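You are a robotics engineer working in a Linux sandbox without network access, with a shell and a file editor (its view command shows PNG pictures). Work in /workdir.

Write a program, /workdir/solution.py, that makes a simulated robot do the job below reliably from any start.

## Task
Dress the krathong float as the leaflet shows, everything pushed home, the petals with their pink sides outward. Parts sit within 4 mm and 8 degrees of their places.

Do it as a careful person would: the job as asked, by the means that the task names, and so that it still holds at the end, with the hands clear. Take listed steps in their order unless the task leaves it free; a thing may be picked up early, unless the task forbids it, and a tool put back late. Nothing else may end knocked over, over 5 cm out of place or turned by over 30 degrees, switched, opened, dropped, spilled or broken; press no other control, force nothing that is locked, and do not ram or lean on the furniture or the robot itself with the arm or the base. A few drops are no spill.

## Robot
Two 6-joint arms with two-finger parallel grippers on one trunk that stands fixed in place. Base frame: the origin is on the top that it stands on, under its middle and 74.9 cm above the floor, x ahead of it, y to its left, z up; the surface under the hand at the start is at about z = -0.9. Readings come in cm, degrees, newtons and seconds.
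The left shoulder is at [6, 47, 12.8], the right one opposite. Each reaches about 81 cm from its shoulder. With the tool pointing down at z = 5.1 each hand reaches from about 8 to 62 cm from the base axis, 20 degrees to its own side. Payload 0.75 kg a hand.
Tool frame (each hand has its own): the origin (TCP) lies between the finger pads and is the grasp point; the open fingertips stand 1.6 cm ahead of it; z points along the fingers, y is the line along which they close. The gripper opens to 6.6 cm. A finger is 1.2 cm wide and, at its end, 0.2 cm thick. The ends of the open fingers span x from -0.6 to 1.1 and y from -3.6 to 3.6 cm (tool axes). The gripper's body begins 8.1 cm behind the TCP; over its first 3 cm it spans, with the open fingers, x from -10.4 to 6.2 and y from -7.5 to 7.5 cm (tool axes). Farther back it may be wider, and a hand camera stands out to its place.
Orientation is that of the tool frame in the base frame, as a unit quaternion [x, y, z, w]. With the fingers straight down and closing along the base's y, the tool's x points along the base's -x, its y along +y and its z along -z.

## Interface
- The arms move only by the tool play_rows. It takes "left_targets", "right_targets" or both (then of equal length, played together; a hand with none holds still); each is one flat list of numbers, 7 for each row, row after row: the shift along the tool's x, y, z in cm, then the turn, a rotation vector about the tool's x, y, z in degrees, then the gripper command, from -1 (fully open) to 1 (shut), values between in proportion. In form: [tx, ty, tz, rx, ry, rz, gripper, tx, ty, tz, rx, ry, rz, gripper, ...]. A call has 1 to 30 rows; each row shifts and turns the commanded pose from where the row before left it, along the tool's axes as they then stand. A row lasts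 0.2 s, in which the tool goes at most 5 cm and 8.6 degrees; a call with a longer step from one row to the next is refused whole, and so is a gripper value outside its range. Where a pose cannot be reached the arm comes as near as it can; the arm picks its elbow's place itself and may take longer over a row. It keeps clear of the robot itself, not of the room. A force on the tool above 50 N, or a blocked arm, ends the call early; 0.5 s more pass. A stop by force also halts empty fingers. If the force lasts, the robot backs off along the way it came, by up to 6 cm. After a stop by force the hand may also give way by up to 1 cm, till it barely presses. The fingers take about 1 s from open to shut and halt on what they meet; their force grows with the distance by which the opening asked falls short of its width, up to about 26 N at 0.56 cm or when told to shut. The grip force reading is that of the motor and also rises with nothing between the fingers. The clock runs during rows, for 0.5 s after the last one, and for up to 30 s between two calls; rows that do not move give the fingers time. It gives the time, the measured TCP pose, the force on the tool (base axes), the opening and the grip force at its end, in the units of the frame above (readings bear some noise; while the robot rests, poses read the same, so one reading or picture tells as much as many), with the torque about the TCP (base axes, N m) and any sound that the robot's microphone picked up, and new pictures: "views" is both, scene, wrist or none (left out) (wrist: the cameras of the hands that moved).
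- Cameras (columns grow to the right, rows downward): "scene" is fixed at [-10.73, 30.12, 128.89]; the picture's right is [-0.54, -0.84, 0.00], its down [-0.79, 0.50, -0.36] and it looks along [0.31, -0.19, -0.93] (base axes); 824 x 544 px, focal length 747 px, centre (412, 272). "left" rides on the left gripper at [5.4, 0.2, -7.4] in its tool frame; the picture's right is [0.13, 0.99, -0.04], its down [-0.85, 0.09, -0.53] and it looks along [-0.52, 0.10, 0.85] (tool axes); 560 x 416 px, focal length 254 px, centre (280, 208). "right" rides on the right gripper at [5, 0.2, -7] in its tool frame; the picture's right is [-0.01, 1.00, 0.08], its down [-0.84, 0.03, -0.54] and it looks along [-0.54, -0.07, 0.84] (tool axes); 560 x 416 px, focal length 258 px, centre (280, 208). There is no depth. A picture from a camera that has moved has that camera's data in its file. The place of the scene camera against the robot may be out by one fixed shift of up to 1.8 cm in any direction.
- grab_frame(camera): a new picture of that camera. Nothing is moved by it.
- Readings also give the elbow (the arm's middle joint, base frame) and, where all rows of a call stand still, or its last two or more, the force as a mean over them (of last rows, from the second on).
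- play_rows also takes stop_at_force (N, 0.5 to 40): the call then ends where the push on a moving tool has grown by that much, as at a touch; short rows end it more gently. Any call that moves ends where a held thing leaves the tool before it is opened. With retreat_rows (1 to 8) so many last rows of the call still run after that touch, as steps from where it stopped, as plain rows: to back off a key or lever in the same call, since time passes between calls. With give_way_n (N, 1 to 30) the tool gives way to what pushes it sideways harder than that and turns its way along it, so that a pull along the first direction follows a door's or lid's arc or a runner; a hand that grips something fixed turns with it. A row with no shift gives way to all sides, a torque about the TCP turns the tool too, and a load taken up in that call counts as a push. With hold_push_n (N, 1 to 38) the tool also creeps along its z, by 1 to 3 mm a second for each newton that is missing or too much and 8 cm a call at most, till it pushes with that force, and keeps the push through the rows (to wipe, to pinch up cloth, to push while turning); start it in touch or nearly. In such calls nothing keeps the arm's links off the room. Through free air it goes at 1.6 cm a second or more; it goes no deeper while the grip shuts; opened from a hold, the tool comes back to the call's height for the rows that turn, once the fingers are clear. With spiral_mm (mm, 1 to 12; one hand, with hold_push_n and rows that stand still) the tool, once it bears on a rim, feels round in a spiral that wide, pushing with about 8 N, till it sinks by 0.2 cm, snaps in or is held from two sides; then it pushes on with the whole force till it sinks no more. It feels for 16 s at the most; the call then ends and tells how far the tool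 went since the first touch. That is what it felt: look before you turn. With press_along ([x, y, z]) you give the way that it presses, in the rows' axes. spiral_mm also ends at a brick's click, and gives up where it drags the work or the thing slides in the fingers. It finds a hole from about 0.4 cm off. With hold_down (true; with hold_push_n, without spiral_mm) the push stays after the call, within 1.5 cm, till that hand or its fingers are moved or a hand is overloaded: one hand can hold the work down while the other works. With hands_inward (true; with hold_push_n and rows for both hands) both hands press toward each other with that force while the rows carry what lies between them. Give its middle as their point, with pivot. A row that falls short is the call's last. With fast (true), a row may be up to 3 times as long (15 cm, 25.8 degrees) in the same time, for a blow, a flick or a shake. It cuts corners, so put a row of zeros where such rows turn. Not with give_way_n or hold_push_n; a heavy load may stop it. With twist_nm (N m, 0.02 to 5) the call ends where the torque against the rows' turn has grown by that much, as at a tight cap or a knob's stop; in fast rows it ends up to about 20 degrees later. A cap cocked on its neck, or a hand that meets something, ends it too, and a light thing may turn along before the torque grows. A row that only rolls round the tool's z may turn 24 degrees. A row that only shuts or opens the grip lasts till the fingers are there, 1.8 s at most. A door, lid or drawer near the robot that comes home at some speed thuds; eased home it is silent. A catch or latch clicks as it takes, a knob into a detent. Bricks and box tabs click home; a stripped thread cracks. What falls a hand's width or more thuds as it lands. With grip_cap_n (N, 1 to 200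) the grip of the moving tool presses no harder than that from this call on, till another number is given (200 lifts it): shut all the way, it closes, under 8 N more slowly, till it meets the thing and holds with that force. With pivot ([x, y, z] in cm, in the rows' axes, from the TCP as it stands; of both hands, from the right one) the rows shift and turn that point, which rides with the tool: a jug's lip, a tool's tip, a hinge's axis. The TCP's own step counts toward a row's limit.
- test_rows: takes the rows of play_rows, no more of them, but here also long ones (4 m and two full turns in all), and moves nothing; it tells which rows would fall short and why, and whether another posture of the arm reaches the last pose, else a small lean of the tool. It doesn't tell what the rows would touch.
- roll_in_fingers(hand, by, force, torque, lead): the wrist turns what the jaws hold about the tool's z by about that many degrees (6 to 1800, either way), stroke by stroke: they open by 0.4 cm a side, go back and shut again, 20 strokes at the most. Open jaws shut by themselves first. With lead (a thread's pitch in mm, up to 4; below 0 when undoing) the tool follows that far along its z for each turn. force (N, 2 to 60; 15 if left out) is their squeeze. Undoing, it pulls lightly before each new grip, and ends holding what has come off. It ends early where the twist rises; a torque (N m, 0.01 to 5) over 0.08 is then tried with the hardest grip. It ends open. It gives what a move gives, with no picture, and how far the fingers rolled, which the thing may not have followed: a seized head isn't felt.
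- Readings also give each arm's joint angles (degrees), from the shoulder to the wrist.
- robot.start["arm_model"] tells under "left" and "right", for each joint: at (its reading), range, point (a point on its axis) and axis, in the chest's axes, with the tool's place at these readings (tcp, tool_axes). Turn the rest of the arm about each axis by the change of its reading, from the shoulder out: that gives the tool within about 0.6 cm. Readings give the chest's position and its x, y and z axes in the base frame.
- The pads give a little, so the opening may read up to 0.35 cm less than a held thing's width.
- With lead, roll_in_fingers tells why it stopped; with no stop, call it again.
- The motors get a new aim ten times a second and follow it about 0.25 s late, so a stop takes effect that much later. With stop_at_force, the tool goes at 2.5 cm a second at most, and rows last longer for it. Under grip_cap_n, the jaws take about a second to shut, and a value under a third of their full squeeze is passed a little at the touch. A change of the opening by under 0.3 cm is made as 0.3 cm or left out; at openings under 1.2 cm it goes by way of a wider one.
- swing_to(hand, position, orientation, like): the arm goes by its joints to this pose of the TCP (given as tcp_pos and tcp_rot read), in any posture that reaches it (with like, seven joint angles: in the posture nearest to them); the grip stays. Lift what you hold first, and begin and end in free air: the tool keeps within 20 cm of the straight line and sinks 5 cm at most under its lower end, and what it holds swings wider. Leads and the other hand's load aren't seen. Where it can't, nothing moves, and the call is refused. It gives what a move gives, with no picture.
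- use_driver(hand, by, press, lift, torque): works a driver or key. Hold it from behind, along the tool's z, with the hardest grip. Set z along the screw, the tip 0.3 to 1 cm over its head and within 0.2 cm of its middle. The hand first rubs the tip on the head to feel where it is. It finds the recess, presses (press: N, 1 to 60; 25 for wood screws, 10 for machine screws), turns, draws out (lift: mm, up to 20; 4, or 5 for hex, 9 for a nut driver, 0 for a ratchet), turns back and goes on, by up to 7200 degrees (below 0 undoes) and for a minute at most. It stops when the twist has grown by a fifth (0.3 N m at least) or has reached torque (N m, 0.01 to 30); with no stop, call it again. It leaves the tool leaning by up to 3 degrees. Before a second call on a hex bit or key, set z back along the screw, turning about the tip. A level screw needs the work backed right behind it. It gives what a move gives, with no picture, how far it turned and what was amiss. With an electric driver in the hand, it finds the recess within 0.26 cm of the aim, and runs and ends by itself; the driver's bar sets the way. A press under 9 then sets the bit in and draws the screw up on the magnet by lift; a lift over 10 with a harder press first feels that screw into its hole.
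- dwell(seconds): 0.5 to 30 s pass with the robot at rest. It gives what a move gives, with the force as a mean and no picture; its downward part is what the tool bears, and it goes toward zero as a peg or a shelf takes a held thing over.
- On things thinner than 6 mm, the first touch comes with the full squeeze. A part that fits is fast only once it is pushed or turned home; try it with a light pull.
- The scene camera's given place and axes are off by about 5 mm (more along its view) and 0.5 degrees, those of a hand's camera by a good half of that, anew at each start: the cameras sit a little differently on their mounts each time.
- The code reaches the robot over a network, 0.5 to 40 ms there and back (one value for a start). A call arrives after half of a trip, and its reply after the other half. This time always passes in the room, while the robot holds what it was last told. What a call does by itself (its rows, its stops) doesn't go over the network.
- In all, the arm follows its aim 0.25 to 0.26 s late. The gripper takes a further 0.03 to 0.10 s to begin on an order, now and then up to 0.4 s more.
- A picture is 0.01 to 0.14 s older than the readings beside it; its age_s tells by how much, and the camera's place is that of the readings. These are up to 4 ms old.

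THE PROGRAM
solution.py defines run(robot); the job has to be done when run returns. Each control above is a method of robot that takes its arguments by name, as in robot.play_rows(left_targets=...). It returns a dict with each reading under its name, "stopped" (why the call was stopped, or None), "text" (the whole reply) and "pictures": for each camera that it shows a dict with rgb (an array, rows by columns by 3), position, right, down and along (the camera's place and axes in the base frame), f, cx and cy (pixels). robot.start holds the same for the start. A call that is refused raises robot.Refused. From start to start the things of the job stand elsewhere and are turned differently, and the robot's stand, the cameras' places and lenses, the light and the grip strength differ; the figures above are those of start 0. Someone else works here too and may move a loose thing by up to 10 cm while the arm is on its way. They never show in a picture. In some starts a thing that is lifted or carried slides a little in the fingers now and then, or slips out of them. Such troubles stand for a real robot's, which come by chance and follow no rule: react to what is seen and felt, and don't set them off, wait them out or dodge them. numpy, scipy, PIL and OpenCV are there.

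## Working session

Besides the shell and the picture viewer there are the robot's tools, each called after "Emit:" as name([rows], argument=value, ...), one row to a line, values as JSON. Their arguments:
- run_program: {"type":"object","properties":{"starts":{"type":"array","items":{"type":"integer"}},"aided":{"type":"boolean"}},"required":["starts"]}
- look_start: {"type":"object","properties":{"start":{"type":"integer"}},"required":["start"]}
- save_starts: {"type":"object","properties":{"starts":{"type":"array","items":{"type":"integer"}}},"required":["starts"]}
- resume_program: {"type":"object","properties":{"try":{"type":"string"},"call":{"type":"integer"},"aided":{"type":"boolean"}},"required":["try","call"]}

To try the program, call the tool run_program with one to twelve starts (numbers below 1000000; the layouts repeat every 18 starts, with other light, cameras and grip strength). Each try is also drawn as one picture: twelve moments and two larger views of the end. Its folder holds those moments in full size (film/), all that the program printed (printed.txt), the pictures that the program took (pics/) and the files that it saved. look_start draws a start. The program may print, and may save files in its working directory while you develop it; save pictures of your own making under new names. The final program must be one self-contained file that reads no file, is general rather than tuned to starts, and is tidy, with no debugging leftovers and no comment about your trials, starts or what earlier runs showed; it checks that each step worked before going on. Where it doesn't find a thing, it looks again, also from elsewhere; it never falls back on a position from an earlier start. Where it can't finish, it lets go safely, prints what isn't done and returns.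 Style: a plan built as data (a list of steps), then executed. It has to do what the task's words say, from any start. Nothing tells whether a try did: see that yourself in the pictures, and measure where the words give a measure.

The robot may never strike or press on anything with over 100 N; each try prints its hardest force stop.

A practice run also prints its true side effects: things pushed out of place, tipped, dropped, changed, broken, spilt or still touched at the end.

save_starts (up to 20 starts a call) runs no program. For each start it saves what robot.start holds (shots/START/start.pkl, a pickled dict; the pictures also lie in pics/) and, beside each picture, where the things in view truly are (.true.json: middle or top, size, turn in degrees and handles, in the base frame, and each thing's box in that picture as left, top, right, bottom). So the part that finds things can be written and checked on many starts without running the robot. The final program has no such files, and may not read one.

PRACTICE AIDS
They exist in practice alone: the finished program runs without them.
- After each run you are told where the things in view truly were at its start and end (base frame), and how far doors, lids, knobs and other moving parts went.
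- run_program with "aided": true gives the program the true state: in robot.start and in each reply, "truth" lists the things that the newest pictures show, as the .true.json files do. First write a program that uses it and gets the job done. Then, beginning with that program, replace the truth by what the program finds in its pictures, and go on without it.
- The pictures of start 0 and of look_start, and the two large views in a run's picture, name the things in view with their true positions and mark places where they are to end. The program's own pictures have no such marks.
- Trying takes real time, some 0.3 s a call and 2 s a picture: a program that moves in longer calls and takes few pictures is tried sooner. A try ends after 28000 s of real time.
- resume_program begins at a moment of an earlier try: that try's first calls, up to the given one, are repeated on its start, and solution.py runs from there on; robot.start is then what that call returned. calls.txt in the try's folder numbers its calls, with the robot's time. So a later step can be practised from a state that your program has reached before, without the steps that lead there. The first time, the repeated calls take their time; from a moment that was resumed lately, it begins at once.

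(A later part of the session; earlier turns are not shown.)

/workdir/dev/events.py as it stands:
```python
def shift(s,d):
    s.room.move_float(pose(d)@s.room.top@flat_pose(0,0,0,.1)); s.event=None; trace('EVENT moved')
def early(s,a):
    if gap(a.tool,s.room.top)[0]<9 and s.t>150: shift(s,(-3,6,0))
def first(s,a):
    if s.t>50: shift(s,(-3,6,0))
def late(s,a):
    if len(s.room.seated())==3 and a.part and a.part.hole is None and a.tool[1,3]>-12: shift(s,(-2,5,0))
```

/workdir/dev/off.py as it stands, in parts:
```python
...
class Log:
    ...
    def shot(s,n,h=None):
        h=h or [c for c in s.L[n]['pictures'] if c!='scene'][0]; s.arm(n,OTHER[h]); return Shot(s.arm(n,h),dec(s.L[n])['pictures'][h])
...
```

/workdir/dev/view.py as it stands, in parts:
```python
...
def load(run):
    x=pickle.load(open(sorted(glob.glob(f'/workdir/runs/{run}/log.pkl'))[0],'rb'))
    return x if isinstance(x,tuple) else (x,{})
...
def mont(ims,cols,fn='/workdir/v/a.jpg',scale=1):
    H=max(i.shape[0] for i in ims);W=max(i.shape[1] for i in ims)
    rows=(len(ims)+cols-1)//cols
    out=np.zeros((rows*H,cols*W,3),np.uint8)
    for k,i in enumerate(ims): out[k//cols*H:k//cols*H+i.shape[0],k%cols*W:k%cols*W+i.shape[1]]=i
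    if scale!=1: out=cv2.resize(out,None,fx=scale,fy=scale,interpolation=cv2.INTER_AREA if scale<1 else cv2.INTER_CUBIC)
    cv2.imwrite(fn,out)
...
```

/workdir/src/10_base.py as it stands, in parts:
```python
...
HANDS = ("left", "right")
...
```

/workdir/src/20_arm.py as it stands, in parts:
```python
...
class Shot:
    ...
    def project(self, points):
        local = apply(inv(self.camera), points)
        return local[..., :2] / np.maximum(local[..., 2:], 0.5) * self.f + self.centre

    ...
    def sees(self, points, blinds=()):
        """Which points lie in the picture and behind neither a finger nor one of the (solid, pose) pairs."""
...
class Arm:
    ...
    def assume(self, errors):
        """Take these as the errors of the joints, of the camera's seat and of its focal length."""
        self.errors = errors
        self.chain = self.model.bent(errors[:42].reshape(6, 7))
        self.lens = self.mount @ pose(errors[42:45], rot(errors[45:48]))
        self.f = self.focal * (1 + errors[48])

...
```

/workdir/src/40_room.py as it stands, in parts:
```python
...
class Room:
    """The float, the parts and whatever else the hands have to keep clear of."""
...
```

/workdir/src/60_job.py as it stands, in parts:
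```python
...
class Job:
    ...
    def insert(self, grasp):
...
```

```bash
cd /workdir && cat src/50_find.py src/55_plan.py dev/hook.py
```

```text
# ---------------------------------------------------------------- finding things

SIGHT = 60.0  # how far off a hand's camera still makes out a part


def mean_match(matches, least=9):
    """The views' mean outline match; 0 where too little of the outline shows."""
    shown = [match.mean() for match in matches if len(match) >= least]
    return float(np.mean(shown)) if shown else 0.0


def colour_bumps(shot, piece):
    """For each pixel, from 0 to 1, how much a patch of this piece's colour and width stands out there."""
    width = np.ptp(piece.corners[:, 1])
    pixels = np.mgrid[:shot.rgb.shape[0], :shot.rgb.shape[1]][::-1].transpose(1, 2, 0)
    size = int(width * shot.f / 18 + 7) | 1
    nearness = cv2.GaussianBlur(shot.sample(piece.tint, pixels) + 10, (0, 0), 0.5 + 0.4 * min(width, 3))
    bumps = cv2.dilate(cv2.morphologyEx(nearness, cv2.MORPH_TOPHAT, np.ones((size, size))), disc(3))
    return bumps / (bumps + 0.4)


def colour_votes(shots, kind, places, blinds):
    """How much the kind's colour stands out above each place of a grid, in the views that show it."""
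    sums, counts = np.zeros((2, len(kind.core), *places.shape[:2]))
    for shot in shots:
        bumps = colour_bumps(shot, kind.solids[0])
        near = np.linalg.norm(places - shot.eye, axis=-1) < SIGHT
        for i, height in enumerate(kind.core):
            points, seen = places + UP * height, near.copy()
            seen[near] = shot.sees(points[near], blinds)
            vote = cv2.remap(bumps, shot.project(points).astype(np.float32), None, cv2.INTER_LINEAR)
            sums[i] += seen * np.log(vote + 0.05)
            counts[i] += seen
    return np.mean(np.exp((sums - 0.3) / (counts + 0.2)) * (counts > 1), axis=0)


def standing_parts(shots, room, kind, known):
    """As many parts of a kind as the float lacks, as far as they are seen to stand in a rack."""
    places = np.stack(np.meshgrid(np.arange(5, 65, 0.25), np.arange(-58, 58, 0.25), room.rack_top - room.depth), -1)[:, :, 0]
    blinds = [(room.fixtures["ahead"], np.eye(4)), (room.float, room.top)]
    votes = cv2.GaussianBlur(colour_votes(shots, kind, places, blinds), (0, 0), 0.3 + 0.6 * np.ptp(kind.skin[:, 1]))
    spread = np.array([0.5, 0.5, 0.1, 0.005, 0.005, 1e-4 if kind.round else 0.25])
    wanted, found = room.lacks(kind), {}

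    def free(points):
        feet = [(0, 0, -99)] + [part.pose[:3, 3] for part in [*known, *found]]
        return (distances(blinds, points + UP) > 0.5) & (cdist(points, feet).min(1) > 5.5)

    votes *= free(places.reshape(-1, 3)).reshape(votes.shape)
    for _ in range(2 * wanted + 16):
        vote, place = votes.max(), places[np.unravel_index(votes.argmax(), votes.shape)]
        if vote < 0.15 or sum(match > 0.5 for _, match in found.values()) >= wanted:
            break
        votes[np.linalg.norm(places - place, axis=-1) < 2.5] = 0
        views = [(shot, np.eye(4)) for shot in shots if np.linalg.norm(place - shot.eye) < SIGHT]
        fits = [fit_pose(views, kind.solids, flat_pose(*place, yaw * DEG), spread, floor=room.rack_top - 0.1,
                         blinds=blinds) for yaw in range(0, 1 if kind.round else 360, 45)]
        T, matches = max(fits, key=lambda fit: mean_match(fit[1]))
        trace("stand", kind.name, T[:3, 3], yaw_of(T) / DEG, vote, mean_match(matches), [len(m) for m in matches])  #D
        if mean_match(matches) > 0.39 and sum(len(match) > 12 for match in matches) > 1 and free(T[None, :3, 3])[0]:
            found[Part(kind, T)] = mean_match(matches) + 0.5 * vote, mean_match(matches)
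            votes[np.linalg.norm(places - T[:3, 3], axis=-1) < 5.5] = 0
    return sorted(found, key=found.get, reverse=True)[:wanted]


def locate_float(shots, room):
    """The float's pose after it may have been moved: its place by its outline, its turn by its empty holes."""
    steps = np.arange(-14, 14, 0.35)
    poses = np.array([pose((x, y, 0)) @ room.top for x in steps for y in steps])
    outlines = [Outline(shot, [room.float], room.top, spacing=6) for shot in shots]
    top = poses[np.argmax(sum(outline.match(poses, 4.0).sum(1) for outline in outlines if outline.count))]
    top, matches = fit_pose([(shot, np.eye(4)) for shot in shots], [room.float], top,
                            np.array([0.7, 0.7, 1e-4, 1e-6, 1e-6, 1e-6]), runs=2)
    if mean_match(matches) < 0.25:
        raise Trouble("the float is not to be seen")
    turns, empty = np.arange(-180, 180) * DEG, np.setdiff1d(range(len(HOLES)), list(room.seated()))
    holes = top[:3, 3] @ [1, 1j, 0] + np.exp(1j * (yaw_of(top) + turns[:, None])) * (HOLES[empty] @ [1, 1j, 0]) * room.scale
    scores = -0.5 * np.abs(turns)
    for shot in shots:
        _, places, may_be = spots_on_level(shot, top[2, 3])
        scores += (np.exp(-np.abs(holes[:, None] - places[:, None]) ** 2 / 0.15) * may_be[:, empty]).sum((1, 2))
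    trace("locate", top[:3, 3], turns[scores.argmax()] / DEG, scores.max(), mean_match(matches))  #D
    return top @ flat_pose(0, 0, 0, turns[scores.argmax()])


def rack_under(parts, room):
    """The board in which these parts stand."""
    middle, size, angle = cv2.minAreaRect(np.float32([part.pose[:2, 3] for part in parts]))
    corners = cv2.boxPoints((middle, (size[0] + 11, size[1] + 11), angle))
    return Solid([(x, y, z) for x, y in corners for z in (room.table, room.rack_top)])


def find_leaflet(shots, room):
    """The leaflet's board as a solid, from print that shows in several pictures; None where there is too little."""
    sift, matcher, points = cv2.SIFT_create(), cv2.BFMatcher(), []
    marks = [sift.detectAndCompute(cv2.cvtColor(shot.rgb, cv2.COLOR_RGB2GRAY), None) for shot in shots]
    for (a, (a_at, a_look)), (b, (b_at, b_look)) in itertools.combinations(zip(shots, marks), 2):
        if min(len(a_at), len(b_at)) < 2 or np.linalg.norm(a.eye - b.eye) < 5:
            continue
        for best, second in matcher.knnMatch(a_look, b_look, k=2):
            if best.distance < 0.75 * second.distance:
                u, v = unit(a.rays(a_at[best.queryIdx].pt)), unit(b.rays(b_at[best.trainIdx].pt))
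                s, t = np.linalg.lstsq(np.c_[u, -v], b.eye - a.eye, rcond=None)[0]
                if 8 < s < 70 and u @ v < 0.99 and np.linalg.norm(a.eye + s * u - b.eye - t * v) < 0.3:
                    points.append(a.eye + s * u)
    points = np.array([p for p in points if p[2] > room.top[2, 3] + 1]).reshape(-1, 3)
    if len(points) < 30:
        return None
    a, b, c = np.random.default_rng(0).choice(points, (3, 600))
    normals = unit(np.cross(b - a, c - a) + 1e-9)
    on_plane = np.abs(points @ normals.T - np.sum(a * normals, axis=1)) < 0.4
    points = points[on_plane[:, (on_plane.sum(0) * (np.abs(normals[:, 2]) < 0.75)).argmax()]]
    points = points[(cdist(points, points) < 4).sum(1) > 3]
    if len(points) < 30:
        return None
    middle = points.mean(0)
    front = np.linalg.svd(points - middle, full_matrices=False)[2][2]
    front *= np.sign(front[2])
    along = unit(np.cross(UP, front))
    rise = np.cross(front, along)
    reach = (points - middle) @ along
    board = [middle + along * y + rise * (z - middle[2]) / rise[2]
             for y in (min(reach.min() - 2.5, reach.max() - 39), max(reach.max() + 2.5, reach.min() + 39))
             for z in (room.table, max(room.table + 28, points[:, 2].max() + 3))]
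    trace("leaflet", len(points), front, reach.min(), reach.max(), np.array(board).ravel())  #D
    return Solid(np.vstack([board, [(x, y, room.table) for x, y, _ in board] - front * [2, 2, 0]]))

# ---------------------------------------------------------------- planning

HOVER, BACK = 2.5, 7.0  # how far over a hole a part waits, and how far behind a grip the hand looks at it


@dataclass
class Step:
    action: str  # a method of Job
    args: tuple = ()


@dataclass(eq=False)
class Grasp:
    """One way for a hand to hold a part where it stands, or is to stand."""
    arm: Arm
    part: Part
    tool: np.ndarray  # in the part's frame
    drawback: float
    rooms: dict  # the room that other parts leave the hand
    hiders: set  # the parts that hide its foot from the hand's camera

    def cost(self, present):
        room = min((room for part, room in self.rooms.items() if part in present), default=np.inf)
        return self.drawback + tightness(room) + 1.5 * bool(self.hiders & present)


class Planner:
    """Works out which hand takes which part to which hole, how, and in what order."""

    def __init__(self, room, arms, failures=()):
        self.room, self.arms, self.failures = room, arms, failures
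        self.held = {Part(arm.kind, arm.tool @ arm.hold): arm for arm in arms if arm.kind}
        self.places = room.parts + [Part(room.kinds[name], room.seat(hole), hole)
                                    for hole, name in enumerate(HOLE_KINDS) if hole not in room.seated()]
        self.points = np.vstack([place.skin for place in self.places])
        self.firsts = np.cumsum([0] + [len(place.kind.skin) for place in self.places[:-1]])
        self.grasps = lru_cache(None)(self.grasps)

    def plan(self):
        steps, present = [], frozenset([*self.room.parts, *self.held])
        for name in ORDER:
            present, moves = self.stage(self.room.kinds[name], present)
            for take, put in moves:
                steps += [] if take.part in self.held else [Step("pick", (take,))]
                steps += [Step("gauge", (put.arm,)), Step("insert", (put,)), Step("release", (put,))]
        return steps

    def stage(self, kind, present):
        """The easiest moves that fill a kind's holes; a part may rest in one hole on its way to the other hand."""
        seats = frozenset(place for place in self.places if place.kind is kind and place.hole is not None)
        queue, seen, count = [(0.0, 0, present, [])], set(), itertools.count(1)
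        while queue:
            cost, _, present, moves = heapq.heappop(queue)
            if seats <= present:
                trace("stage", kind.name, cost, [(t.arm.hand[0], t.part.hole, p.part.hole, round(p.tool[2, 3], 1), round(np.arccos(-p.tool[2, 2]) / DEG)) for t, p in moves])  #D
                return present, moves
            if seats & present in seen:
                continue
            seen.add(seats & present)
            sources = [place for place in [*self.held, *self.places] if place in present and place.kind is kind]
            for source in sources[:1] if sources and sources[0] in self.held else sources:
                rest = present - {source}
                takes = self.cheapest(source, rest)
                for seat in sorted(seats - present, key=lambda place: place.hole):
                    puts = self.cheapest(seat, rest)
                    pairs = [(takes[key][0] + put_cost, takes[key][1], put)
                             for key, (put_cost, put) in puts.items() if key in takes]
                    if pairs:
                        more, take, put = min(pairs, key=lambda pair: pair[0])
                        heapq.heappush(queue, (cost + more + 1, next(count), rest | {seat}, moves + [(take, put)]))
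        raise Trouble("there is no way to set every %s" % kind.name)

    def cheapest(self, place, present):
        """For each hand and grip, the cost of the best grasp at a place, and that grasp."""
        best = {}
        for key, grasp in self.grasps(place):
            cost = grasp.cost(present)
            if cost < best.get(key, (np.inf,))[0]:
                best[key] = cost, grasp
        return best

    def grasps(self, place):
        if place in self.held:
            arm = self.held[place]
            return [((arm, "as held"), Grasp(arm, place, inv(arm.hold), 0.0, {}, set()))]
        found = []
        for arm in self.arms:
            grips = dict(enumerate(place.kind.grips))
            if arm.kind is place.kind:
                grips["as held"] = inv(arm.hold), 0.0
            for key, (grip, drawback) in grips.items():
                facing = arm.chain.heading(place.pose[:3, 3]) - yaw_of(place.pose @ grip) + np.pi
                for spin in facing + np.arange(-100, 101, 20) * DEG if place.kind.round else [0.0]:
                    grasp = self.grasp(arm, place, flat_pose(0, 0, 0, spin) @ grip, drawback)
                    found += [((arm, key), grasp)] if grasp else []
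        return found

    def grasp(self, arm, place, tool, drawback):
        """A grasp with the room that it has on the way in and out, or None where it can't be made."""
        kind, chain, T = place.kind, arm.chain, place.pose @ tool
        stops = [(backed(T, way), kind.opening) for way in (0, 1.5, 3, 5, BACK)]
        stops += [(raised(T, way), kind.thickness) for way in (2, 4.5, 7.5)]
        q = chain.inverse(T)
        if q is None or any(chain.inverse(stops[i][0]) is None for i in (4, 7)):
            return None
        room = min(room_to_walls(*stop, self.room.walls()) for stop in stops)
        if room < 0.3:
            return None
        rooms = np.minimum.reduceat(np.min([room_to_points(*stop, self.points) for stop in stops], axis=0), self.firsts)
        foot = apply(place.pose, ring(0.3, 4) + UP * self.room.depth)
        camera = raised(T, self.room.depth + HOVER) @ arm.lens
        eye, (_, down, ahead) = camera[:3, 3], apply(inv(camera), foot.mean(0))
        drawback += 1.5 * (place.hole is not None and abs(down) / ahead > arm.field - 0.09)
        drawback += sum(np.less(gap(T, failure), (1.0, 0.3)).all() for failure in self.failures)
        hiders = {other for other in self.places if other is not place and gap(other.pose, place.pose)[0] < 13
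                  and any(solid.hit(apply(inv(other.pose), eye), apply(inv(other.pose), foot)).min() < 1
                          for solid in other.kind.solids[:2])}
        return Grasp(arm, place, tool, drawback + strain(chain, q) + tightness(room),
                     {other: room for other, room in zip(self.places, rooms) if other is not place and room < 2.5},
                     hiders)


import pickle, traceback, time as _time
np.set_printoptions(suppress=True, precision=2, linewidth=250, legacy='1.25')
G = dict(rec=None, job=None, out=None, kept=[])
class Rec:
    def __init__(s, robot):
        s.r = robot; s.start = robot.start; s.Refused = robot.Refused; s.log = []; s.n = 0; s.keep('start', {}, robot.start)
    def keep(s, name, kw, r):
        d = {k: v for k, v in r.items() if k != 'pictures'}; d['call'] = name; d['kw'] = kw; d['n'] = s.n
        d['pictures'] = {c: {k: (cv2.imencode('.png', np.asarray(v)[:, :, ::-1])[1] if k == 'rgb' else v) for k, v in p.items()} for c, p in r.get('pictures', {}).items()}
        for c, p in r.get('pictures', {}).items(): G[c] = s.n
        if d['pictures'] and G['job'] and G['job'].room:
            j = G['job']; d['state'] = dict(top=j.room.top, s=j.room.scale, errors={a.hand: a.errors for a in j.arms}, holds={a.hand: (a.kind and a.kind.name, a.hold) for a in j.arms}, parts=[(p.kind.name, p.pose, p.hole) for p in j.room.parts], step=G.get('step'))
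        s.log.append(d); s.last = r
    def __getattr__(s, name):
        def f(**kw):
            r = getattr(s.r, name)(**kw); s.n += 1; s.keep(name, kw, r)
            if r.get('stopped'): trace('STOP', r['stopped'])
            for l in r['text'].split('\n'):
                if l and not l.startswith(('time:','left_','right_','chest ','right joints','left joints','taken','every row','hardest press','stops so far')): trace('NOTE', l[:200])
            return r
        return f
def trace(*a):
    if a[0] == 'STEP': G['step'] = a[1]
    print(G['rec'].n, int(G['rec'].last['time']), *[round(float(x), 2) if isinstance(x, (float, np.floating)) else x for x in a], file=G['out'], flush=True)
def keep(tag, shots, solids, T, floor=-99):
    G['kept'].append((tag, [(G[s.arm.hand], s.arm.hand) for s in shots], solids[0].tint, T, floor))
def expose(job): G['job'] = job
def run(robot):
    G.update(rec=None, job=None, kept=[]); G['rec'] = robot = Rec(robot); G['out'] = open('trace.txt', 'w'); t0 = _time.time()
    try: main(robot)
    except Exception: trace('CRASH', traceback.format_exc()); print(traceback.format_exc()[-300:])
    finally:
        trace('END', _time.time() - t0, _time.process_time()); pickle.dump((robot.log, dict(errors={a.hand: a.errors for a in G['job'].arms}, kept=G['kept'])), open('log.pkl', 'wb'))
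```

```bash
cd /workdir && cat dev/d1.py dev/st.sh dev/sum.sh dev/common.py dev/ed.py; ls runs | tr '\n' ' '; df -h /workdir | tail -1
```

```text
exec(open('/workdir/dev/off.py').read())
for run in sys.argv[1:]:
    lg=Log(run); L=lg.L; print('==',run)
    ns=[e['n'] for e in L if e.get('state',{}).get('step')=='survey'][:8]; st=L[ns[0]]['state']
    for h in HANDS: lg.arms[h].assume(st['errors'][h])
    room=Room(st['top'],st['s']); shots=[lg.shot(n) for n in ns]; T=[]; trace=lambda *a:T.append(a)
    room.fixtures['ahead']=find_leaflet(shots,room); standing=[]
    for name in ("petal", "marigold", "candle", "incense"):
        T.clear(); t0=time.time(); f=standing_parts(shots, room, room.kinds[name], standing); standing+=f
        print(name,len(f),' '.join('%.2f/%.2f'%(t[4],t[5]) for t in T),round(time.time()-t0),flush=True)
grep -E " stand " /workdir/runs/$1/trace.txt | awk -v t=${2:-0.33} '{s=$0; gsub(/\[ */,"[",s); split(s,a,"] "); split(a[2],b," "); split(a[1],c,"["); split(c[2],d," "); if (b[3]>t) { k=$1" "$4; if (k!=last) printf "\n%s:", k; last=k; printf " (%d,%d)%s/%s", d[1],d[2],b[2],b[3] } }'; echo
for d in $(ls -d /workdir/runs/$1_start* | sort -V); do t=$d/trace.txt; echo "== $(basename $d) sunk $(grep -c SUNK $t) miss $(grep MISS $t | awk '{printf "%s%s ", substr($4,1,1),$5}') $(tail -1 $t)"; grep -E "TROUBLE|LOST|NOT HOME|STOP|CRASH|NOTE|no view" $t | cut -c1-170 | head -${2:-8}; done

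def things(r,name): return [t for t in r['truth'] if name in t['name']]
def nearest(r,name,p):
    l=things(r,name)
    if not l: return None
    t=min(l,key=lambda t:np.linalg.norm(np.array(t['centre'])-p)); return {k:t[k] for k in('centre','yaw','tilt','foot_top_z')}
def swing(arm,T):
    q=arm.chain.inverse(T); assert q is not None and arm.chain.allows(q-arm.errors[:6]),(T,q)
    return arm.follow([q])
def view_pose(arm,target,heading,lean,roll,dist,off=(0,0)):
    R=tool_axes(heading,lean,roll); L=arm.lens
    eye=target-R@L[:3,:3]@unit(np.array([off[0],off[1],1.]))*dist
    return pose(eye-R@L[:3,3],R)
def park(arm):
    sg=1 if arm.hand=='left' else -1
    swing(arm,pose([22,24*sg,24],tool_axes(-sg*55*DEG,10*DEG)))
VIEWS=[(0,15,0,21),(0,25,80,20),(0,25,150,19),(30,35,60,18),(-30,35,0,17),(-25,25,-80,21),(0,30,-150,19),(25,15,-60,24),(0,35,0,16)]
def setup(robot):
    arms={h:Arm(robot,h) for h in HANDS}
    t=things(robot.start,'float')[0]; c=np.array([*t['centre'][:2],3.4]); top=flat_pose(*c,0); S=[]
    for h in HANDS: arms[h].resume(); park(arms[h])
    for h in HANDS:
        a=arms[h]; hd=a.chain.heading(c)
        for dh,lean,roll,dist in VIEWS:
            T=view_pose(a,c,hd+dh*DEG,lean*DEG,roll*DEG,dist,(0,-.25)); swing(a,T); sh=a.look(); px,ho=match_holes(sh,c[2],.96,.8)
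            if len(ho)>=8: S.append((sh,px,ho))
            else: print('few',h,len(ho))
        park(a)
    t0=_time.time(); top,s,e=calibrate(arms,S,top,.96)
    print('cal',top[:3,3],yaw_of(top)/DEG,s,e,t,_time.time()-t0)
    for h in HANDS: print(h,arms[h].errors[:6]/DEG,arms[h].errors[6:9],arms[h].errors[9:12]/DEG,arms[h].errors[12]*100)
    return arms,top,s
def quick(robot):
    arms={h:Arm(robot,h) for h in HANDS}
    arms['left'].errors=np.r_[np.array([-1.65,-.05,.08,2.89,1.01,2.78])*DEG,-.41,-.06,.47,np.array([-.14,.05,.05])*DEG,.0016]
    arms['right'].errors=np.r_[np.array([-2.62,-.15,.09,6.57,.74,-5.84])*DEG,.03,-.16,.02,np.array([.1,-.05,-.08])*DEG,.002]
    for h in HANDS: arms[h].resume(); park(arms[h])
    return arms,flat_pose(36.04,1.12,3.0,2.07*DEG),.9933

FL=[[35.9,.9],[37,0],[34.3,-2.3],[38.6,-3],[38.8,-3.1],[34.9,-4.7],[39.2,-3.1],[36.4,-2.1],[38.8,-2.1],[36.7,-2.7],[33.3,-5.7],[35.4,-6.6],[36.4,-3.1],[39.8,-2.3],[34.7,1.8],[39.9,-7],[40.6,-1.5],[36.5,2.1]]
def layout(st): return int(np.linalg.norm(np.array(FL)-things(st,'float')[0]['centre'][:2],axis=1).argmin())
def sub(f,a,b):
    f='/workdir/src/'+f if '/' not in f else f
    s=open(f).read(); assert s.count(a)==1,(f,a,s.count(a)); open(f,'w').write(s.replace(a,b))
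def span(f,a,b,new):
    f='/workdir/src/'+f if '/' not in f else f
    s=open(f).read(); i=s.index(a); j=s.index(b,i) if b else len(s); open(f,'w').write(s[:i]+new+s[j:])
002_start1 004_start0 005_start0 005_start14 006_start0 007_start0 008_start0 009_start0 009_start14 010_start0 011_start0 011_start1 011_start2 011_start3 011_start4 011_start5 011_start6 012_start108 012_start115 012_start116 012_start117 012_start118 012_start119 012_start121 012_start123 013_start0 013_start1 013_start2 013_start3 013_start5 013_start6 014_start0 014_start1 014_start2 014_start3 014_start5 014_start6 015_start1 015_start10 015_start11 015_start12 015_start2 015_start3 015_start4 015_start5 015_start6 015_start7 015_start8 015_start9 F_start0_ F_start10_ F_start11_ F_start12_ F_start13_ F_start14_ F_start15_ F_start16_ F_start17_ F_start1_ F_start2_ F_start3_ F_start4_ F_start5_ F_start6_ F_start7_ F_start8_ F_start9_ /dev/vda        252G  5.2G   77G   7% /
```

```bash
cd /workdir && cat dev/fake.py dev/view.py dev/kept.py dev/d4.py
```

```text
"""crude offline stand-in: python dev/fake.py LAYOUT [events]"""
import sys,os,json,glob,pickle,time
os.environ['OMP_NUM_THREADS']=os.environ['OPENBLAS_NUM_THREADS']='1'
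exec(compile(open('/workdir/solution.py').read(),'/workdir/solution.py','exec'))
cv2.setNumThreads(1)
COL=dict(green=(30,75,22),orange=(170,70,15),yellow=(200,180,40),pink=(170,80,130),purple=(60,30,80),red=(120,30,35),tan=(170,140,60))
TPL=[('marigold',26.1-19.3j),('marigold',26.8-26.7j),('marigold',27.4-34.2j),('marigold',33.4-22.2j),('marigold',34.1-30.1j),('candle',41.2-25.5j),('incense',48-17j),('incense',48.5-24.7j),('incense',49.5-32.7j)]
class FakeRobot:
    class Refused(Exception): pass
    def __init__(s,n,event=None):
        s.start=st=pickle.load(open(f'/workdir/shots/{n%18}/start.pkl','rb')); s.rng=rng=np.random.default_rng(n); s.t=0; s.event=event; s.hits=set()
        A={}
        for f in glob.glob(f'/workdir/shots/{n%18}/pics/*.true.json'):
            for x in json.load(open(f))['things']: A[(x['name'],tuple(x['centre']))]=x
        A=list(A.values()); fl=[t for t in A if 'float' in t['name']][0]
        s.room=room=Room(flat_pose(*fl['centre'][:2],fl['foot_top_z'][1],(fl['yaw']+90)*DEG),fl['size'][0]/20); z=room.rack_top-room.depth
        P=[t for t in A if 'petal' in t['name']]; pp=[complex(*t['centre'][:2]) for t in P]; yaw=(P[0]['yaw']+90)*DEG; yaw+=np.pi*(np.cos(yaw)>0)
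        if len(pp)<8:
            u=np.array(pp)/np.exp(1j*yaw); g=np.array([x+1j*y for x in np.linspace(u.real.min(),u.real.max(),4) for y in (u.imag.min(),u.imag.max())]); pp=list(g*np.exp(1j*yaw))
        L=[Part(room.kinds['petal'],flat_pose(p.real,p.imag,z,yaw)@pose((-.45,0,0))) for p in pp]
        seen=[(k,complex(*t['centre'][:2])) for t in A for k in('marigold','candle','incense') if k in t['name']]; T=np.array([p for _,p in TPL])
        cands=[(T-T[i])*np.exp(1j*a*DEG)+seen[0][1] for i in range(9) for a in range(-40,41)]
        T=min(cands,key=lambda c:sum(min(abs(p-x) for (kk,_),x in zip(TPL,c) if kk==k) for k,p in seen))
        R=[Part(room.kinds[k],flat_pose(p.real,p.imag,z,0)) for (k,_),p in zip(TPL,T)]
        room.parts=L+R; room.fixtures.update(left=rack_under(L,room),right=rack_under(R,room))
        s.leaf=pose(room.top[:3,3]*[1,1,0]+[rng.uniform(11,15),0,room.table],rot(UP*rng.uniform(-4,10)*DEG)@rot([0,30*DEG,0])); s.leafc=apply(s.leaf,[(0,20,30),(0,-20,30),(0,-20,0),(0,20,0)])
        room.fixtures['ahead']=Solid(np.vstack([s.leafc,s.leafc+[1,0,0]]))
        s.tex=np.full((600,800,3),220,np.uint8)
        for _ in range(300): cv2.putText(s.tex,chr(rng.integers(65,90)),(int(rng.integers(0,780)),int(rng.integers(20,600))),0,1.2,(40,40,40),3)
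        s.arms={h:Arm(s,h) for h in HANDS}
        for a in s.arms.values(): a.assume(rng.normal(0,.7,49)*ERROR_SPREAD); a.cmd=a.model.forward(a.q); a.qc=a.q.copy(); a.part=None
    def draw(s,a):
        C=a.tool@a.lens; Ci=inv(C); K=2; im=np.full((416*K,560*K,3),(190,170,140),np.uint8)
        def poly(P,col):
            l=apply(Ci,P)
            if l[:,2].max()<1: return
            if l[:,2].min()<1:
                A,B=l[l[:,2]>=1],l[l[:,2]<1]; l=np.vstack([A]+[p+(B-p)*((1-p[2])/(B[:,2:]-p[2])) for p in A])
            px=(l[:,:2]/l[:,2:]*a.f+[280,208])*K-.5; c=px.mean(0); px-=.5*unit(px-c+1e-9); cv2.fillConvexPoly(im,cv2.convexHull((px*16).round().astype(np.int32)),col,cv2.LINE_8,4)
        M=np.array([[a.f*K,0,280*K],[0,a.f*K,208*K],[0,0,1]])@(Ci@s.leaf)[:3]@np.array([[0,0,0],[-.05,0,20],[0,-.05,30],[0,0,1]])
        cv2.warpPerspective(s.tex,M,(560*K,416*K),im,borderMode=cv2.BORDER_TRANSPARENT)
        r=s.room
        for h in HANDS: poly(r.fixtures[h].corners,(170,120,70))
        poly(apply(r.top,r.float.corners),COL['green']); poly(apply(r.top,ring(9.8*r.scale,48)),(170,200,150))
        for i,k in enumerate(HOLE_KINDS): poly(apply(r.mouth(i),[(x,y,0) for x in(-.19,.19) for y in(-.56,.56)] if k=='petal' else ring(np.sqrt(HOLE_AREAS[i]/np.pi)*r.scale,16)),(15,25,12))
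        items=[(so,p.pose,COL[so.tint]) for p in r.parts for so in p.kind.solids]+[(so,T,(15,15,15)) for b in s.arms.values() for so,T in finger_solids(b.tool,b.width)]
        for so,T,c in sorted(items,key=lambda i:-np.linalg.norm(apply(i[1],i[0].middle)-C[:3,3])): poly(apply(T,so.corners),c)
        im=np.clip(cv2.resize(im,(560,416),interpolation=cv2.INTER_AREA)+s.rng.normal(0,2,(416,560,3)),0,255).astype(np.uint8)
        C=a.model.forward(a.q)@a.mount
        return dict(rgb=im,position=C[:3,3],right=C[:3,0],down=C[:3,1],along=C[:3,2],f=a.focal,cx=280.,cy=208.)
    def reply(s,pics=(),text=''):
        r=dict(stopped=None,text=text,time=s.t,pictures={h:s.draw(s.arms[h]) for h in pics})
        for h,a in s.arms.items():
            T=a.model.forward(a.q); r.update({h+'_tcp_pos':T[:3,3],h+'_tcp_rot':Rotation.from_matrix(T[:3,:3]).as_quat(),h+'_grip_width':a.width,h+'_contact_force':[0,0,0],h+'_joint angles':np.insert(a.q,2,0)/DEG})
        return r
    def hole(s,p,T):
        return next((i for i in p.kind.holes if np.linalg.norm((s.room.mouth(i)-T)[:2,3])<.14),None)
    def step(s,a):
        s.t+=.2; r=s.room; c=a.qc+np.array([0,1.2*a.load(a.qc),.45,0,0,0])*DEG; b=a.band(a.qc); before=a.tool; a.q=np.clip(a.q,c-b,c+b); p=a.part
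        if p:
            T=a.tool@a.hold; z=r.top[2,3]
            if np.linalg.norm((T-r.top)[:2,3])<10 and T[2,3]<z:
                if p.hole is None and p.pose[2,3]>z-.01: p.hole=s.hole(p,T)
                lift=z-(0 if p.hole is None else r.depth)-T[2,3]
                if lift>0: a.q=a.chain.inverse(raised(a.tool,lift),a.q,-.1)
            else: p.hole=None
            p.pose=a.tool@a.hold
        if gap(before,a.tool)[0]<.01: return
        for o in r.parts:
            if o is not p and gap(o.pose,a.tool)[0]<30:
                d=room_to_points(a.tool,a.width,o.skin).min()
                if p: d=min(d,distances([(so,p.pose) for so in p.kind.solids],o.skin).min())
                if d<0 and (id(o),int(s.t/5)) not in s.hits: s.hits.add((id(o),int(s.t/5))); trace('HIT',a.hand,o.kind.name,o.hole,d)
        if room_to_walls(a.tool,a.width,r.walls())<-.3: trace('HIT wall',a.hand,a.tool[:3,3])
    def play_rows(s,views='none',grip_cap_n=None,**k):
        (key,rows),=k.items(); h=key.split('_')[0]; a=s.arms[h]; text=''
        for row in np.reshape(rows,(-1,7)):
            if np.linalg.norm(row[:3])>5 or np.linalg.norm(row[3:6])>8.6: raise s.Refused(str(row))
            a.cmd=a.cmd@pose(row[:3],rot(row[3:6]*DEG)); q=a.model.inverse(a.cmd,a.qc,-.02)
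            if q is None: text='out of reach'; break
            a.qc=q; s.step(a)
        w=(1-row[6])*3.3; s.t+=.5
        if w<a.width and not a.part:
            for p in s.room.parts:
                if distances([(so,p.pose) for so in p.kind.solids],apply(a.tool,PAD)[None])[0]<.4 and w<p.kind.thickness: a.part=p; a.hold=inv(a.tool)@p.pose; a.hold=pose(s.rng.normal(0,.05,3),rot([0,s.rng.normal(0,.02),0]))@a.hold
        if a.part and w>a.part.kind.thickness:
            if a.part.hole is not None: a.part.pose=s.room.seat(a.part.hole)
            else: trace('LET GO',a.part.pose[:3,3])
            a.part=None
        a.width=a.part.kind.thickness*.9 if a.part else w
        if s.event: s.event(s,a)
        return s.reply([h] if views=='wrist' else [],text)
    def swing_to(s,hand,position,orientation,like):
        a=s.arms[hand]; a.qc=np.array(like)[JOINTS]*DEG; a.cmd=a.model.forward(a.qc); s.step(a); return s.reply()
if __name__=='__main__':
    ev=None
    if len(sys.argv)>2: exec(open('/workdir/dev/events.py').read()); ev=globals()[sys.argv[2]]
    for n in map(int,sys.argv[1].split(',')):
        d=f'/workdir/runs/F_start{n}_'; os.makedirs(d,exist_ok=True); os.chdir(d); r=FakeRobot(n,ev); run(r); T=open('trace.txt').read()
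        print(n,'seated',len(r.room.seated()),'hits',T.count('HIT'),'miss',T.count('MISS'),'noview',T.count('no view'),'trouble',T.count('TROUBLE'),T.strip().split('\n')[-1],flush=True)
import pickle,cv2,numpy as np,sys,glob
def load(run):
    x=pickle.load(open(sorted(glob.glob(f'/workdir/runs/{run}/log.pkl'))[0],'rb'))
    return x if isinstance(x,tuple) else (x,{})
def rgb(p): return p['rgb'] if p['rgb'].ndim==3 else cv2.imdecode(p['rgb'],1)[:,:,::-1].copy()
def mont(ims,cols,fn='/workdir/v/a.jpg',scale=1):
    H=max(i.shape[0] for i in ims);W=max(i.shape[1] for i in ims)
    rows=(len(ims)+cols-1)//cols
    out=np.zeros((rows*H,cols*W,3),np.uint8)
    for k,i in enumerate(ims): out[k//cols*H:k//cols*H+i.shape[0],k%cols*W:k%cols*W+i.shape[1]]=i
    if scale!=1: out=cv2.resize(out,None,fx=scale,fy=scale,interpolation=cv2.INTER_AREA if scale<1 else cv2.INTER_CUBIC)
    cv2.imwrite(fn,out)
if __name__=='__main__':
    L,_=load(sys.argv[1]); a,b=int(sys.argv[2]),int(sys.argv[3]); ims=[]
    for e in L:
        if a<=e['n']<=b:
            for c,p in e['pictures'].items():
                im=rgb(p)[:,:,::-1]; im=(cv2.resize(im,(560,370)) if c=='scene' else im[::-1,::-1]).copy(); cv2.putText(im,f"{e['n']} {c}",(5,20),0,.7,(0,0,255),2); ims.append(im)
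    mont(ims,int(sys.argv[5]) if len(sys.argv)>5 else 3,scale=float(sys.argv[4]) if len(sys.argv)>4 else 1)
"""python dev/kept.py RUN tag[:step] [first last]"""
exec(open('/workdir/dev/off.py').read())
lg=Log(sys.argv[1]); tag,_,step=sys.argv[2].partition(':'); a,b=(int(x) for x in sys.argv[3:5]) if len(sys.argv)>4 else (0,1e9); ims=[]
N=dict(orange='marigold',green='petal',yellow='candle',purple='incense')
for t,shots,tint,T,floor in lg.ex['kept']:
    for n,h in shots:
        st=lg.L[n]['state']
        if (t==tag or tag=='all') and a<=n<=b and (not step or st['step']==step):
            ims.append(draw(lg.shot(n,h),Kind(N[tint],st['s']).solids,T,size=260,floor=floor,txt=f'{n} {t} {h}'))
mont(ims[:35],7)
exec(open('/workdir/dev/off.py').read())
ims=[]
for a in sys.argv[1:]:
    r,ns=a.split(':'); lg=Log(r+'/../'+r)
    for n in map(int,ns.split(',')):
        sh=lg.shot(n); im=sh.rgb[:,:,::-1].copy(); st=lg.L[n].get('state')
        if st:
            for p in sh.project(apply(st['top'],HOLES*st['s'])): cv2.circle(im,tuple(p.round().astype(int).tolist()),7,(0,0,255),1)
        for p in dark_spots(sh.rgb)[:,:2]: cv2.circle(im,tuple(p.round().astype(int).tolist()),10,(255,0,0),1)
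        im=im[::-1,::-1].copy(); cv2.putText(im,f'{r} {n}',(5,20),0,.6,(0,0,255),2); ims.append(im)
mont(ims,3)
```

```bash
cd /workdir && cat dev/off.py dev/events.py dev/truth.py; python - <<'E'
import sys; sys.path.insert(0,'/workdir/dev')
from view import *
L,_=load('015_start9')
print([e['n'] for e in L if e.get('state',{}).get('step')=='survey'])
E
```

```text
import sys,glob,time; sys.path.insert(0,'/workdir/dev')
from view import *
for _f in sorted(glob.glob('/workdir/src/*.py')): exec(compile(open(_f).read(),_f,'exec'))
np.set_printoptions(suppress=True, precision=2, linewidth=200)
def trace(*a): print(*[round(float(x),2) if isinstance(x,(float,np.floating)) else x for x in a])
def keep(*a,**k): pass
class Fake:
    def __init__(s,start): s.start=start
def dec(e):
    e=dict(e); e['pictures']={c:dict(p,rgb=rgb(p)) for c,p in e['pictures'].items()}; return e
class Log:
    def __init__(s,run):
        s.L,s.ex=load(run); s.arms={h:Arm(Fake(dec(s.L[0])),h) for h in HANDS}
        for h in HANDS:
            e=s.ex['errors'][h]
            if len(e)==13: x=np.zeros(49); x[:42:7]=e[:6]; x[42:]=e[6:]; e=x
            s.arms[h].assume(e); s.arms[h].partner=s.arms[OTHER[h]]
    def arm(s,n,h): a=s.arms[h]; a.note(s.L[n]); return a
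    def shot(s,n,h=None):
        h=h or [c for c in s.L[n]['pictures'] if c!='scene'][0]; s.arm(n,OTHER[h]); return Shot(s.arm(n,h),dec(s.L[n])['pictures'][h])
def draw(sh,solids,T,size=360,pad=14,floor=-99,txt='',blinds=()):
    px=sh.project(apply(T,np.vstack([s.corners for s in solids]))); px=np.clip(px,0,[559,415]); c=(px.max(0)+px.min(0))/2; r=int((px.max(0)-px.min(0)).max()/2+pad); c=c.round()
    im=cv2.getRectSubPix(sh.rgb,(2*r+1,2*r+1),tuple(map(float,c))); k=size/(2*r+1); im=cv2.resize(im,(size,size),interpolation=cv2.INTER_CUBIC)
    im=(255*(im/max(im.max(),1))**.75).astype(np.uint8)[:,:,::-1].copy()
    o=Outline(sh,solids,T,floor,blinds)
    if o.count:
        for p in (sh.project(apply(T,o.points))-c+r+.5)*k-.5: cv2.circle(im,tuple((p*16).astype(int).tolist()),16,(0,0,255) if solids[0].tint=='green' else (255,255,0),-1,cv2.LINE_AA,4)
    im=im[::-1,::-1].copy(); cv2.putText(im,txt,(3,14),0,.45,(255,255,255),1); return im
def shift(s,d):
    s.room.move_float(pose(d)@s.room.top@flat_pose(0,0,0,.1)); s.event=None; trace('EVENT moved')
def early(s,a):
    if gap(a.tool,s.room.top)[0]<9 and s.t>150: shift(s,(-3,6,0))
def first(s,a):
    if s.t>50: shift(s,(-3,6,0))
def late(s,a):
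    if len(s.room.seated())==3 and a.part and a.part.hole is None and a.tool[1,3]>-12: shift(s,(-2,5,0))
"""last true poses of all parts against the float"""
exec(open('/workdir/dev/off.py').read())
for d in sorted(glob.glob(f'/workdir/runs/{sys.argv[1]}_start*')):
    L,_=load(d.split('/')[-1]); T=[e['truth'] for e in L if e.get('truth')]
    if len(sys.argv)>2: print(T[-1]); break
    T=[t['things'] if isinstance(t,dict) else t for t in T]
    fl=[x for t in T for x in t if 'float' in x['name']][-1]; c=np.array(fl['centre'])
    A={tuple(((np.array(x['centre'])-c)[:2]/1.5).round()):x for t in T[-8:] for x in t if 'incense' in x['name'] and np.hypot(*(x['centre']-c)[:2])<4}
    print(d[-3:],fl['size'][0],[(np.array(x['centre'])-c).round(1).tolist() for x in A.values()])
[44, 47, 49, 51, 55, 57, 59, 61, 65, 67, 69, 71, 75, 77, 79, 81, 84, 86, 88, 90, 93, 95, 97, 99]
```

```bash
cd /workdir && python dev/view.py 015_start9 55 61 0.8 2; bash dev/st.sh 015_start9 0.25 | cut -c1-420 | head -12
```

```text
61 petal: (47,21)0.77/0.63 (47,31)0.76/0.64 (40,22)0.76/0.58 (40,32)0.73/0.61 (33,22)0.68/0.57 (28,4)0.65/0.34 (33,32)0.64/0.57 (40,22)0.63/0.56 (53,1)0.61/0.34 (51,-2)0.61/0.4 (48,31)0.59/0.47 (26,22)0.57/0.52 (52,0)0.56/0.39 (29,4)0.56/0.32 (54,13)0.55/0.34 (52,-3)0.54/0.44 (47,32)0.54/0.67 (26,32)0.52/0.51
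61 marigold: (24,-22)0.65/0.51 (45,18)0.65/0.26 (24,-29)0.64/0.43 (31,-33)0.64/0.48 (31,-25)0.64/0.5 (24,-36)0.63/0.47 (47,25)0.6/0.26 (45,18)0.58/0.26 (47,35)0.53/0.29 (47,25)0.5/0.26
61 candle: (38,-29)0.5/0.37 (51,0)0.45/0.28 (50,-3)0.44/0.27 (51,-17)0.38/0.3 (53,3)0.36/0.31 (48,1)0.34/0.28 (58,-25)0.33/0.3 (49,-5)0.31/0.27 (51,14)0.31/0.27 (56,-26)0.29/0.28 (51,-14)0.28/0.29 (48,-19)0.28/0.31 (27,1)0.26/0.33
61 incense: (45,-30)0.58/0.58 (45,-22)0.53/0.58 (45,-37)0.52/0.61
81 petal: (47,21)0.76/0.63 (47,31)0.71/0.65 (40,22)0.7/0.58 (40,32)0.68/0.6 (33,22)0.62/0.57 (53,0)0.61/0.35 (33,32)0.61/0.55 (47,32)0.61/0.64 (52,-4)0.61/0.34 (52,0)0.59/0.36 (53,-2)0.59/0.38 (53,12)0.56/0.31 (29,4)0.55/0.27 (26,22)0.54/0.54 (53,-16)0.54/0.29 (26,32)0.53/0.53
81 marigold: (24,-22)0.68/0.54 (31,-25)0.65/0.49 (24,-29)0.65/0.45 (24,-36)0.64/0.46 (31,-33)0.64/0.47 (46,35)0.56/0.27 (46,35)0.54/0.28
81 candle: (38,-29)0.51/0.36 (53,-1)0.36/0.37 (52,-4)0.33/0.29 (27,1)0.31/0.26 (53,13)0.3/0.26 (51,-19)0.27/0.27 (27,1)0.24/0.26
81 incense: (45,-29)0.63/0.64 (45,-37)0.6/0.65 (45,-22)0.57/0.62
99 petal: (47,21)0.78/0.63 (47,32)0.74/0.66 (40,22)0.73/0.58 (40,32)0.7/0.62 (33,22)0.66/0.57 (33,32)0.63/0.57 (52,-4)0.61/0.35 (52,-2)0.61/0.32 (52,1)0.59/0.36 (53,14)0.57/0.29 (26,22)0.56/0.54 (52,-4)0.56/0.34 (53,-20)0.55/0.28 (52,1)0.55/0.34 (52,-2)0.54/0.32 (26,32)0.53/0.52
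99 marigold: (24,-22)0.68/0.51 (31,-25)0.66/0.49 (24,-29)0.66/0.43 (24,-36)0.65/0.47 (31,-33)0.64/0.47 (46,35)0.58/0.28 (46,35)0.55/0.27 (45,22)0.49/0.27
99 candle: (38,-29)0.5/0.36 (53,-1)0.41/0.34 (53,-1)0.36/0.33 (54,-5)0.35/0.34 (55,12)0.29/0.38 (55,2)0.28/0.32 (52,0)0.22/0.27
```

View /workdir/v/a.jpg

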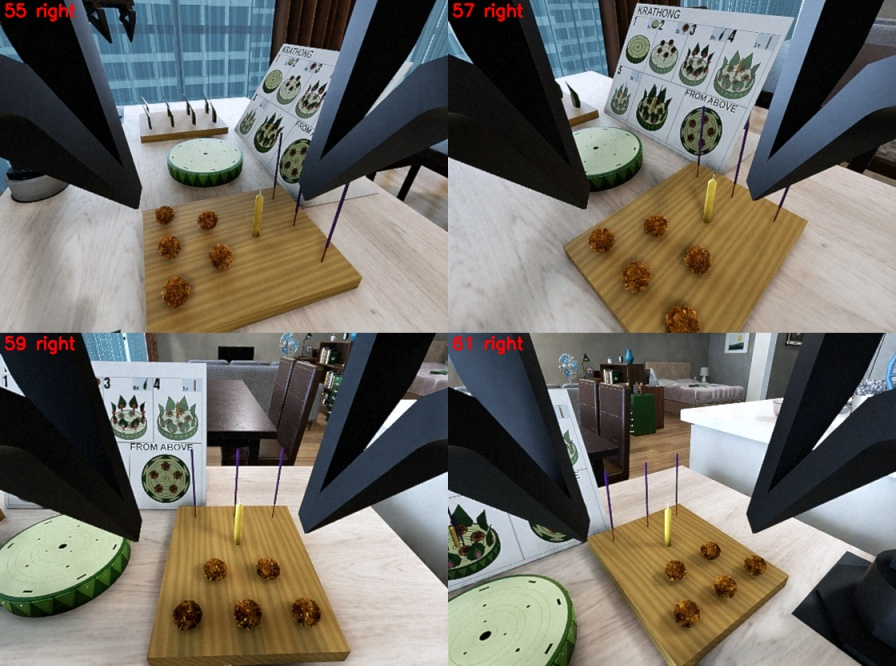

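```bash
cd /workdir
cat > dev/f1.py <<'E'
exec(open('/workdir/dev/off.py').read())
ims=[]
for run in ['013_start0']+['015_start%d'%i for i in (1,2,3,4,5,6,7,9,10,11,12)]:
    lg=Log(run); L=lg.L
    ns=[e['n'] for e in L if e.get('state',{}).get('step')=='survey'][:8]; st=L[ns[0]]['state']
    for h in HANDS: lg.arms[h].assume(st['errors'][h])
    room=Room(st['top'],st['s']); shots=[lg.shot(n) for n in ns]
    places = np.stack(np.meshgrid(np.arange(5, 65, 0.25), np.arange(-58, 58, 0.25), room.rack_top), -1)[:, :, 0]
    S=[]
    for sh in shots:
        seen=sh.sees(places.reshape(-1,3)).reshape(places.shape[:2])&(np.linalg.norm(places-sh.eye,axis=-1)<60)
        c=cv2.remap(sh.rgb,sh.project(places).astype(np.float32),None,cv2.INTER_LINEAR).astype(np.float32); c[~seen]=np.nan; S.append(c)
    m=np.nan_to_num(np.nanmedian(S,0)).astype(np.uint8)
    im=m.transpose(1,0,2)[::-1,::-1,::-1].copy(); cv2.putText(im,run,(5,15),0,.5,(0,0,255),1); ims.append(im)
mont(ims,3)
E
python dev/f1.py 2>/dev/null
```

```text
(no output)
```

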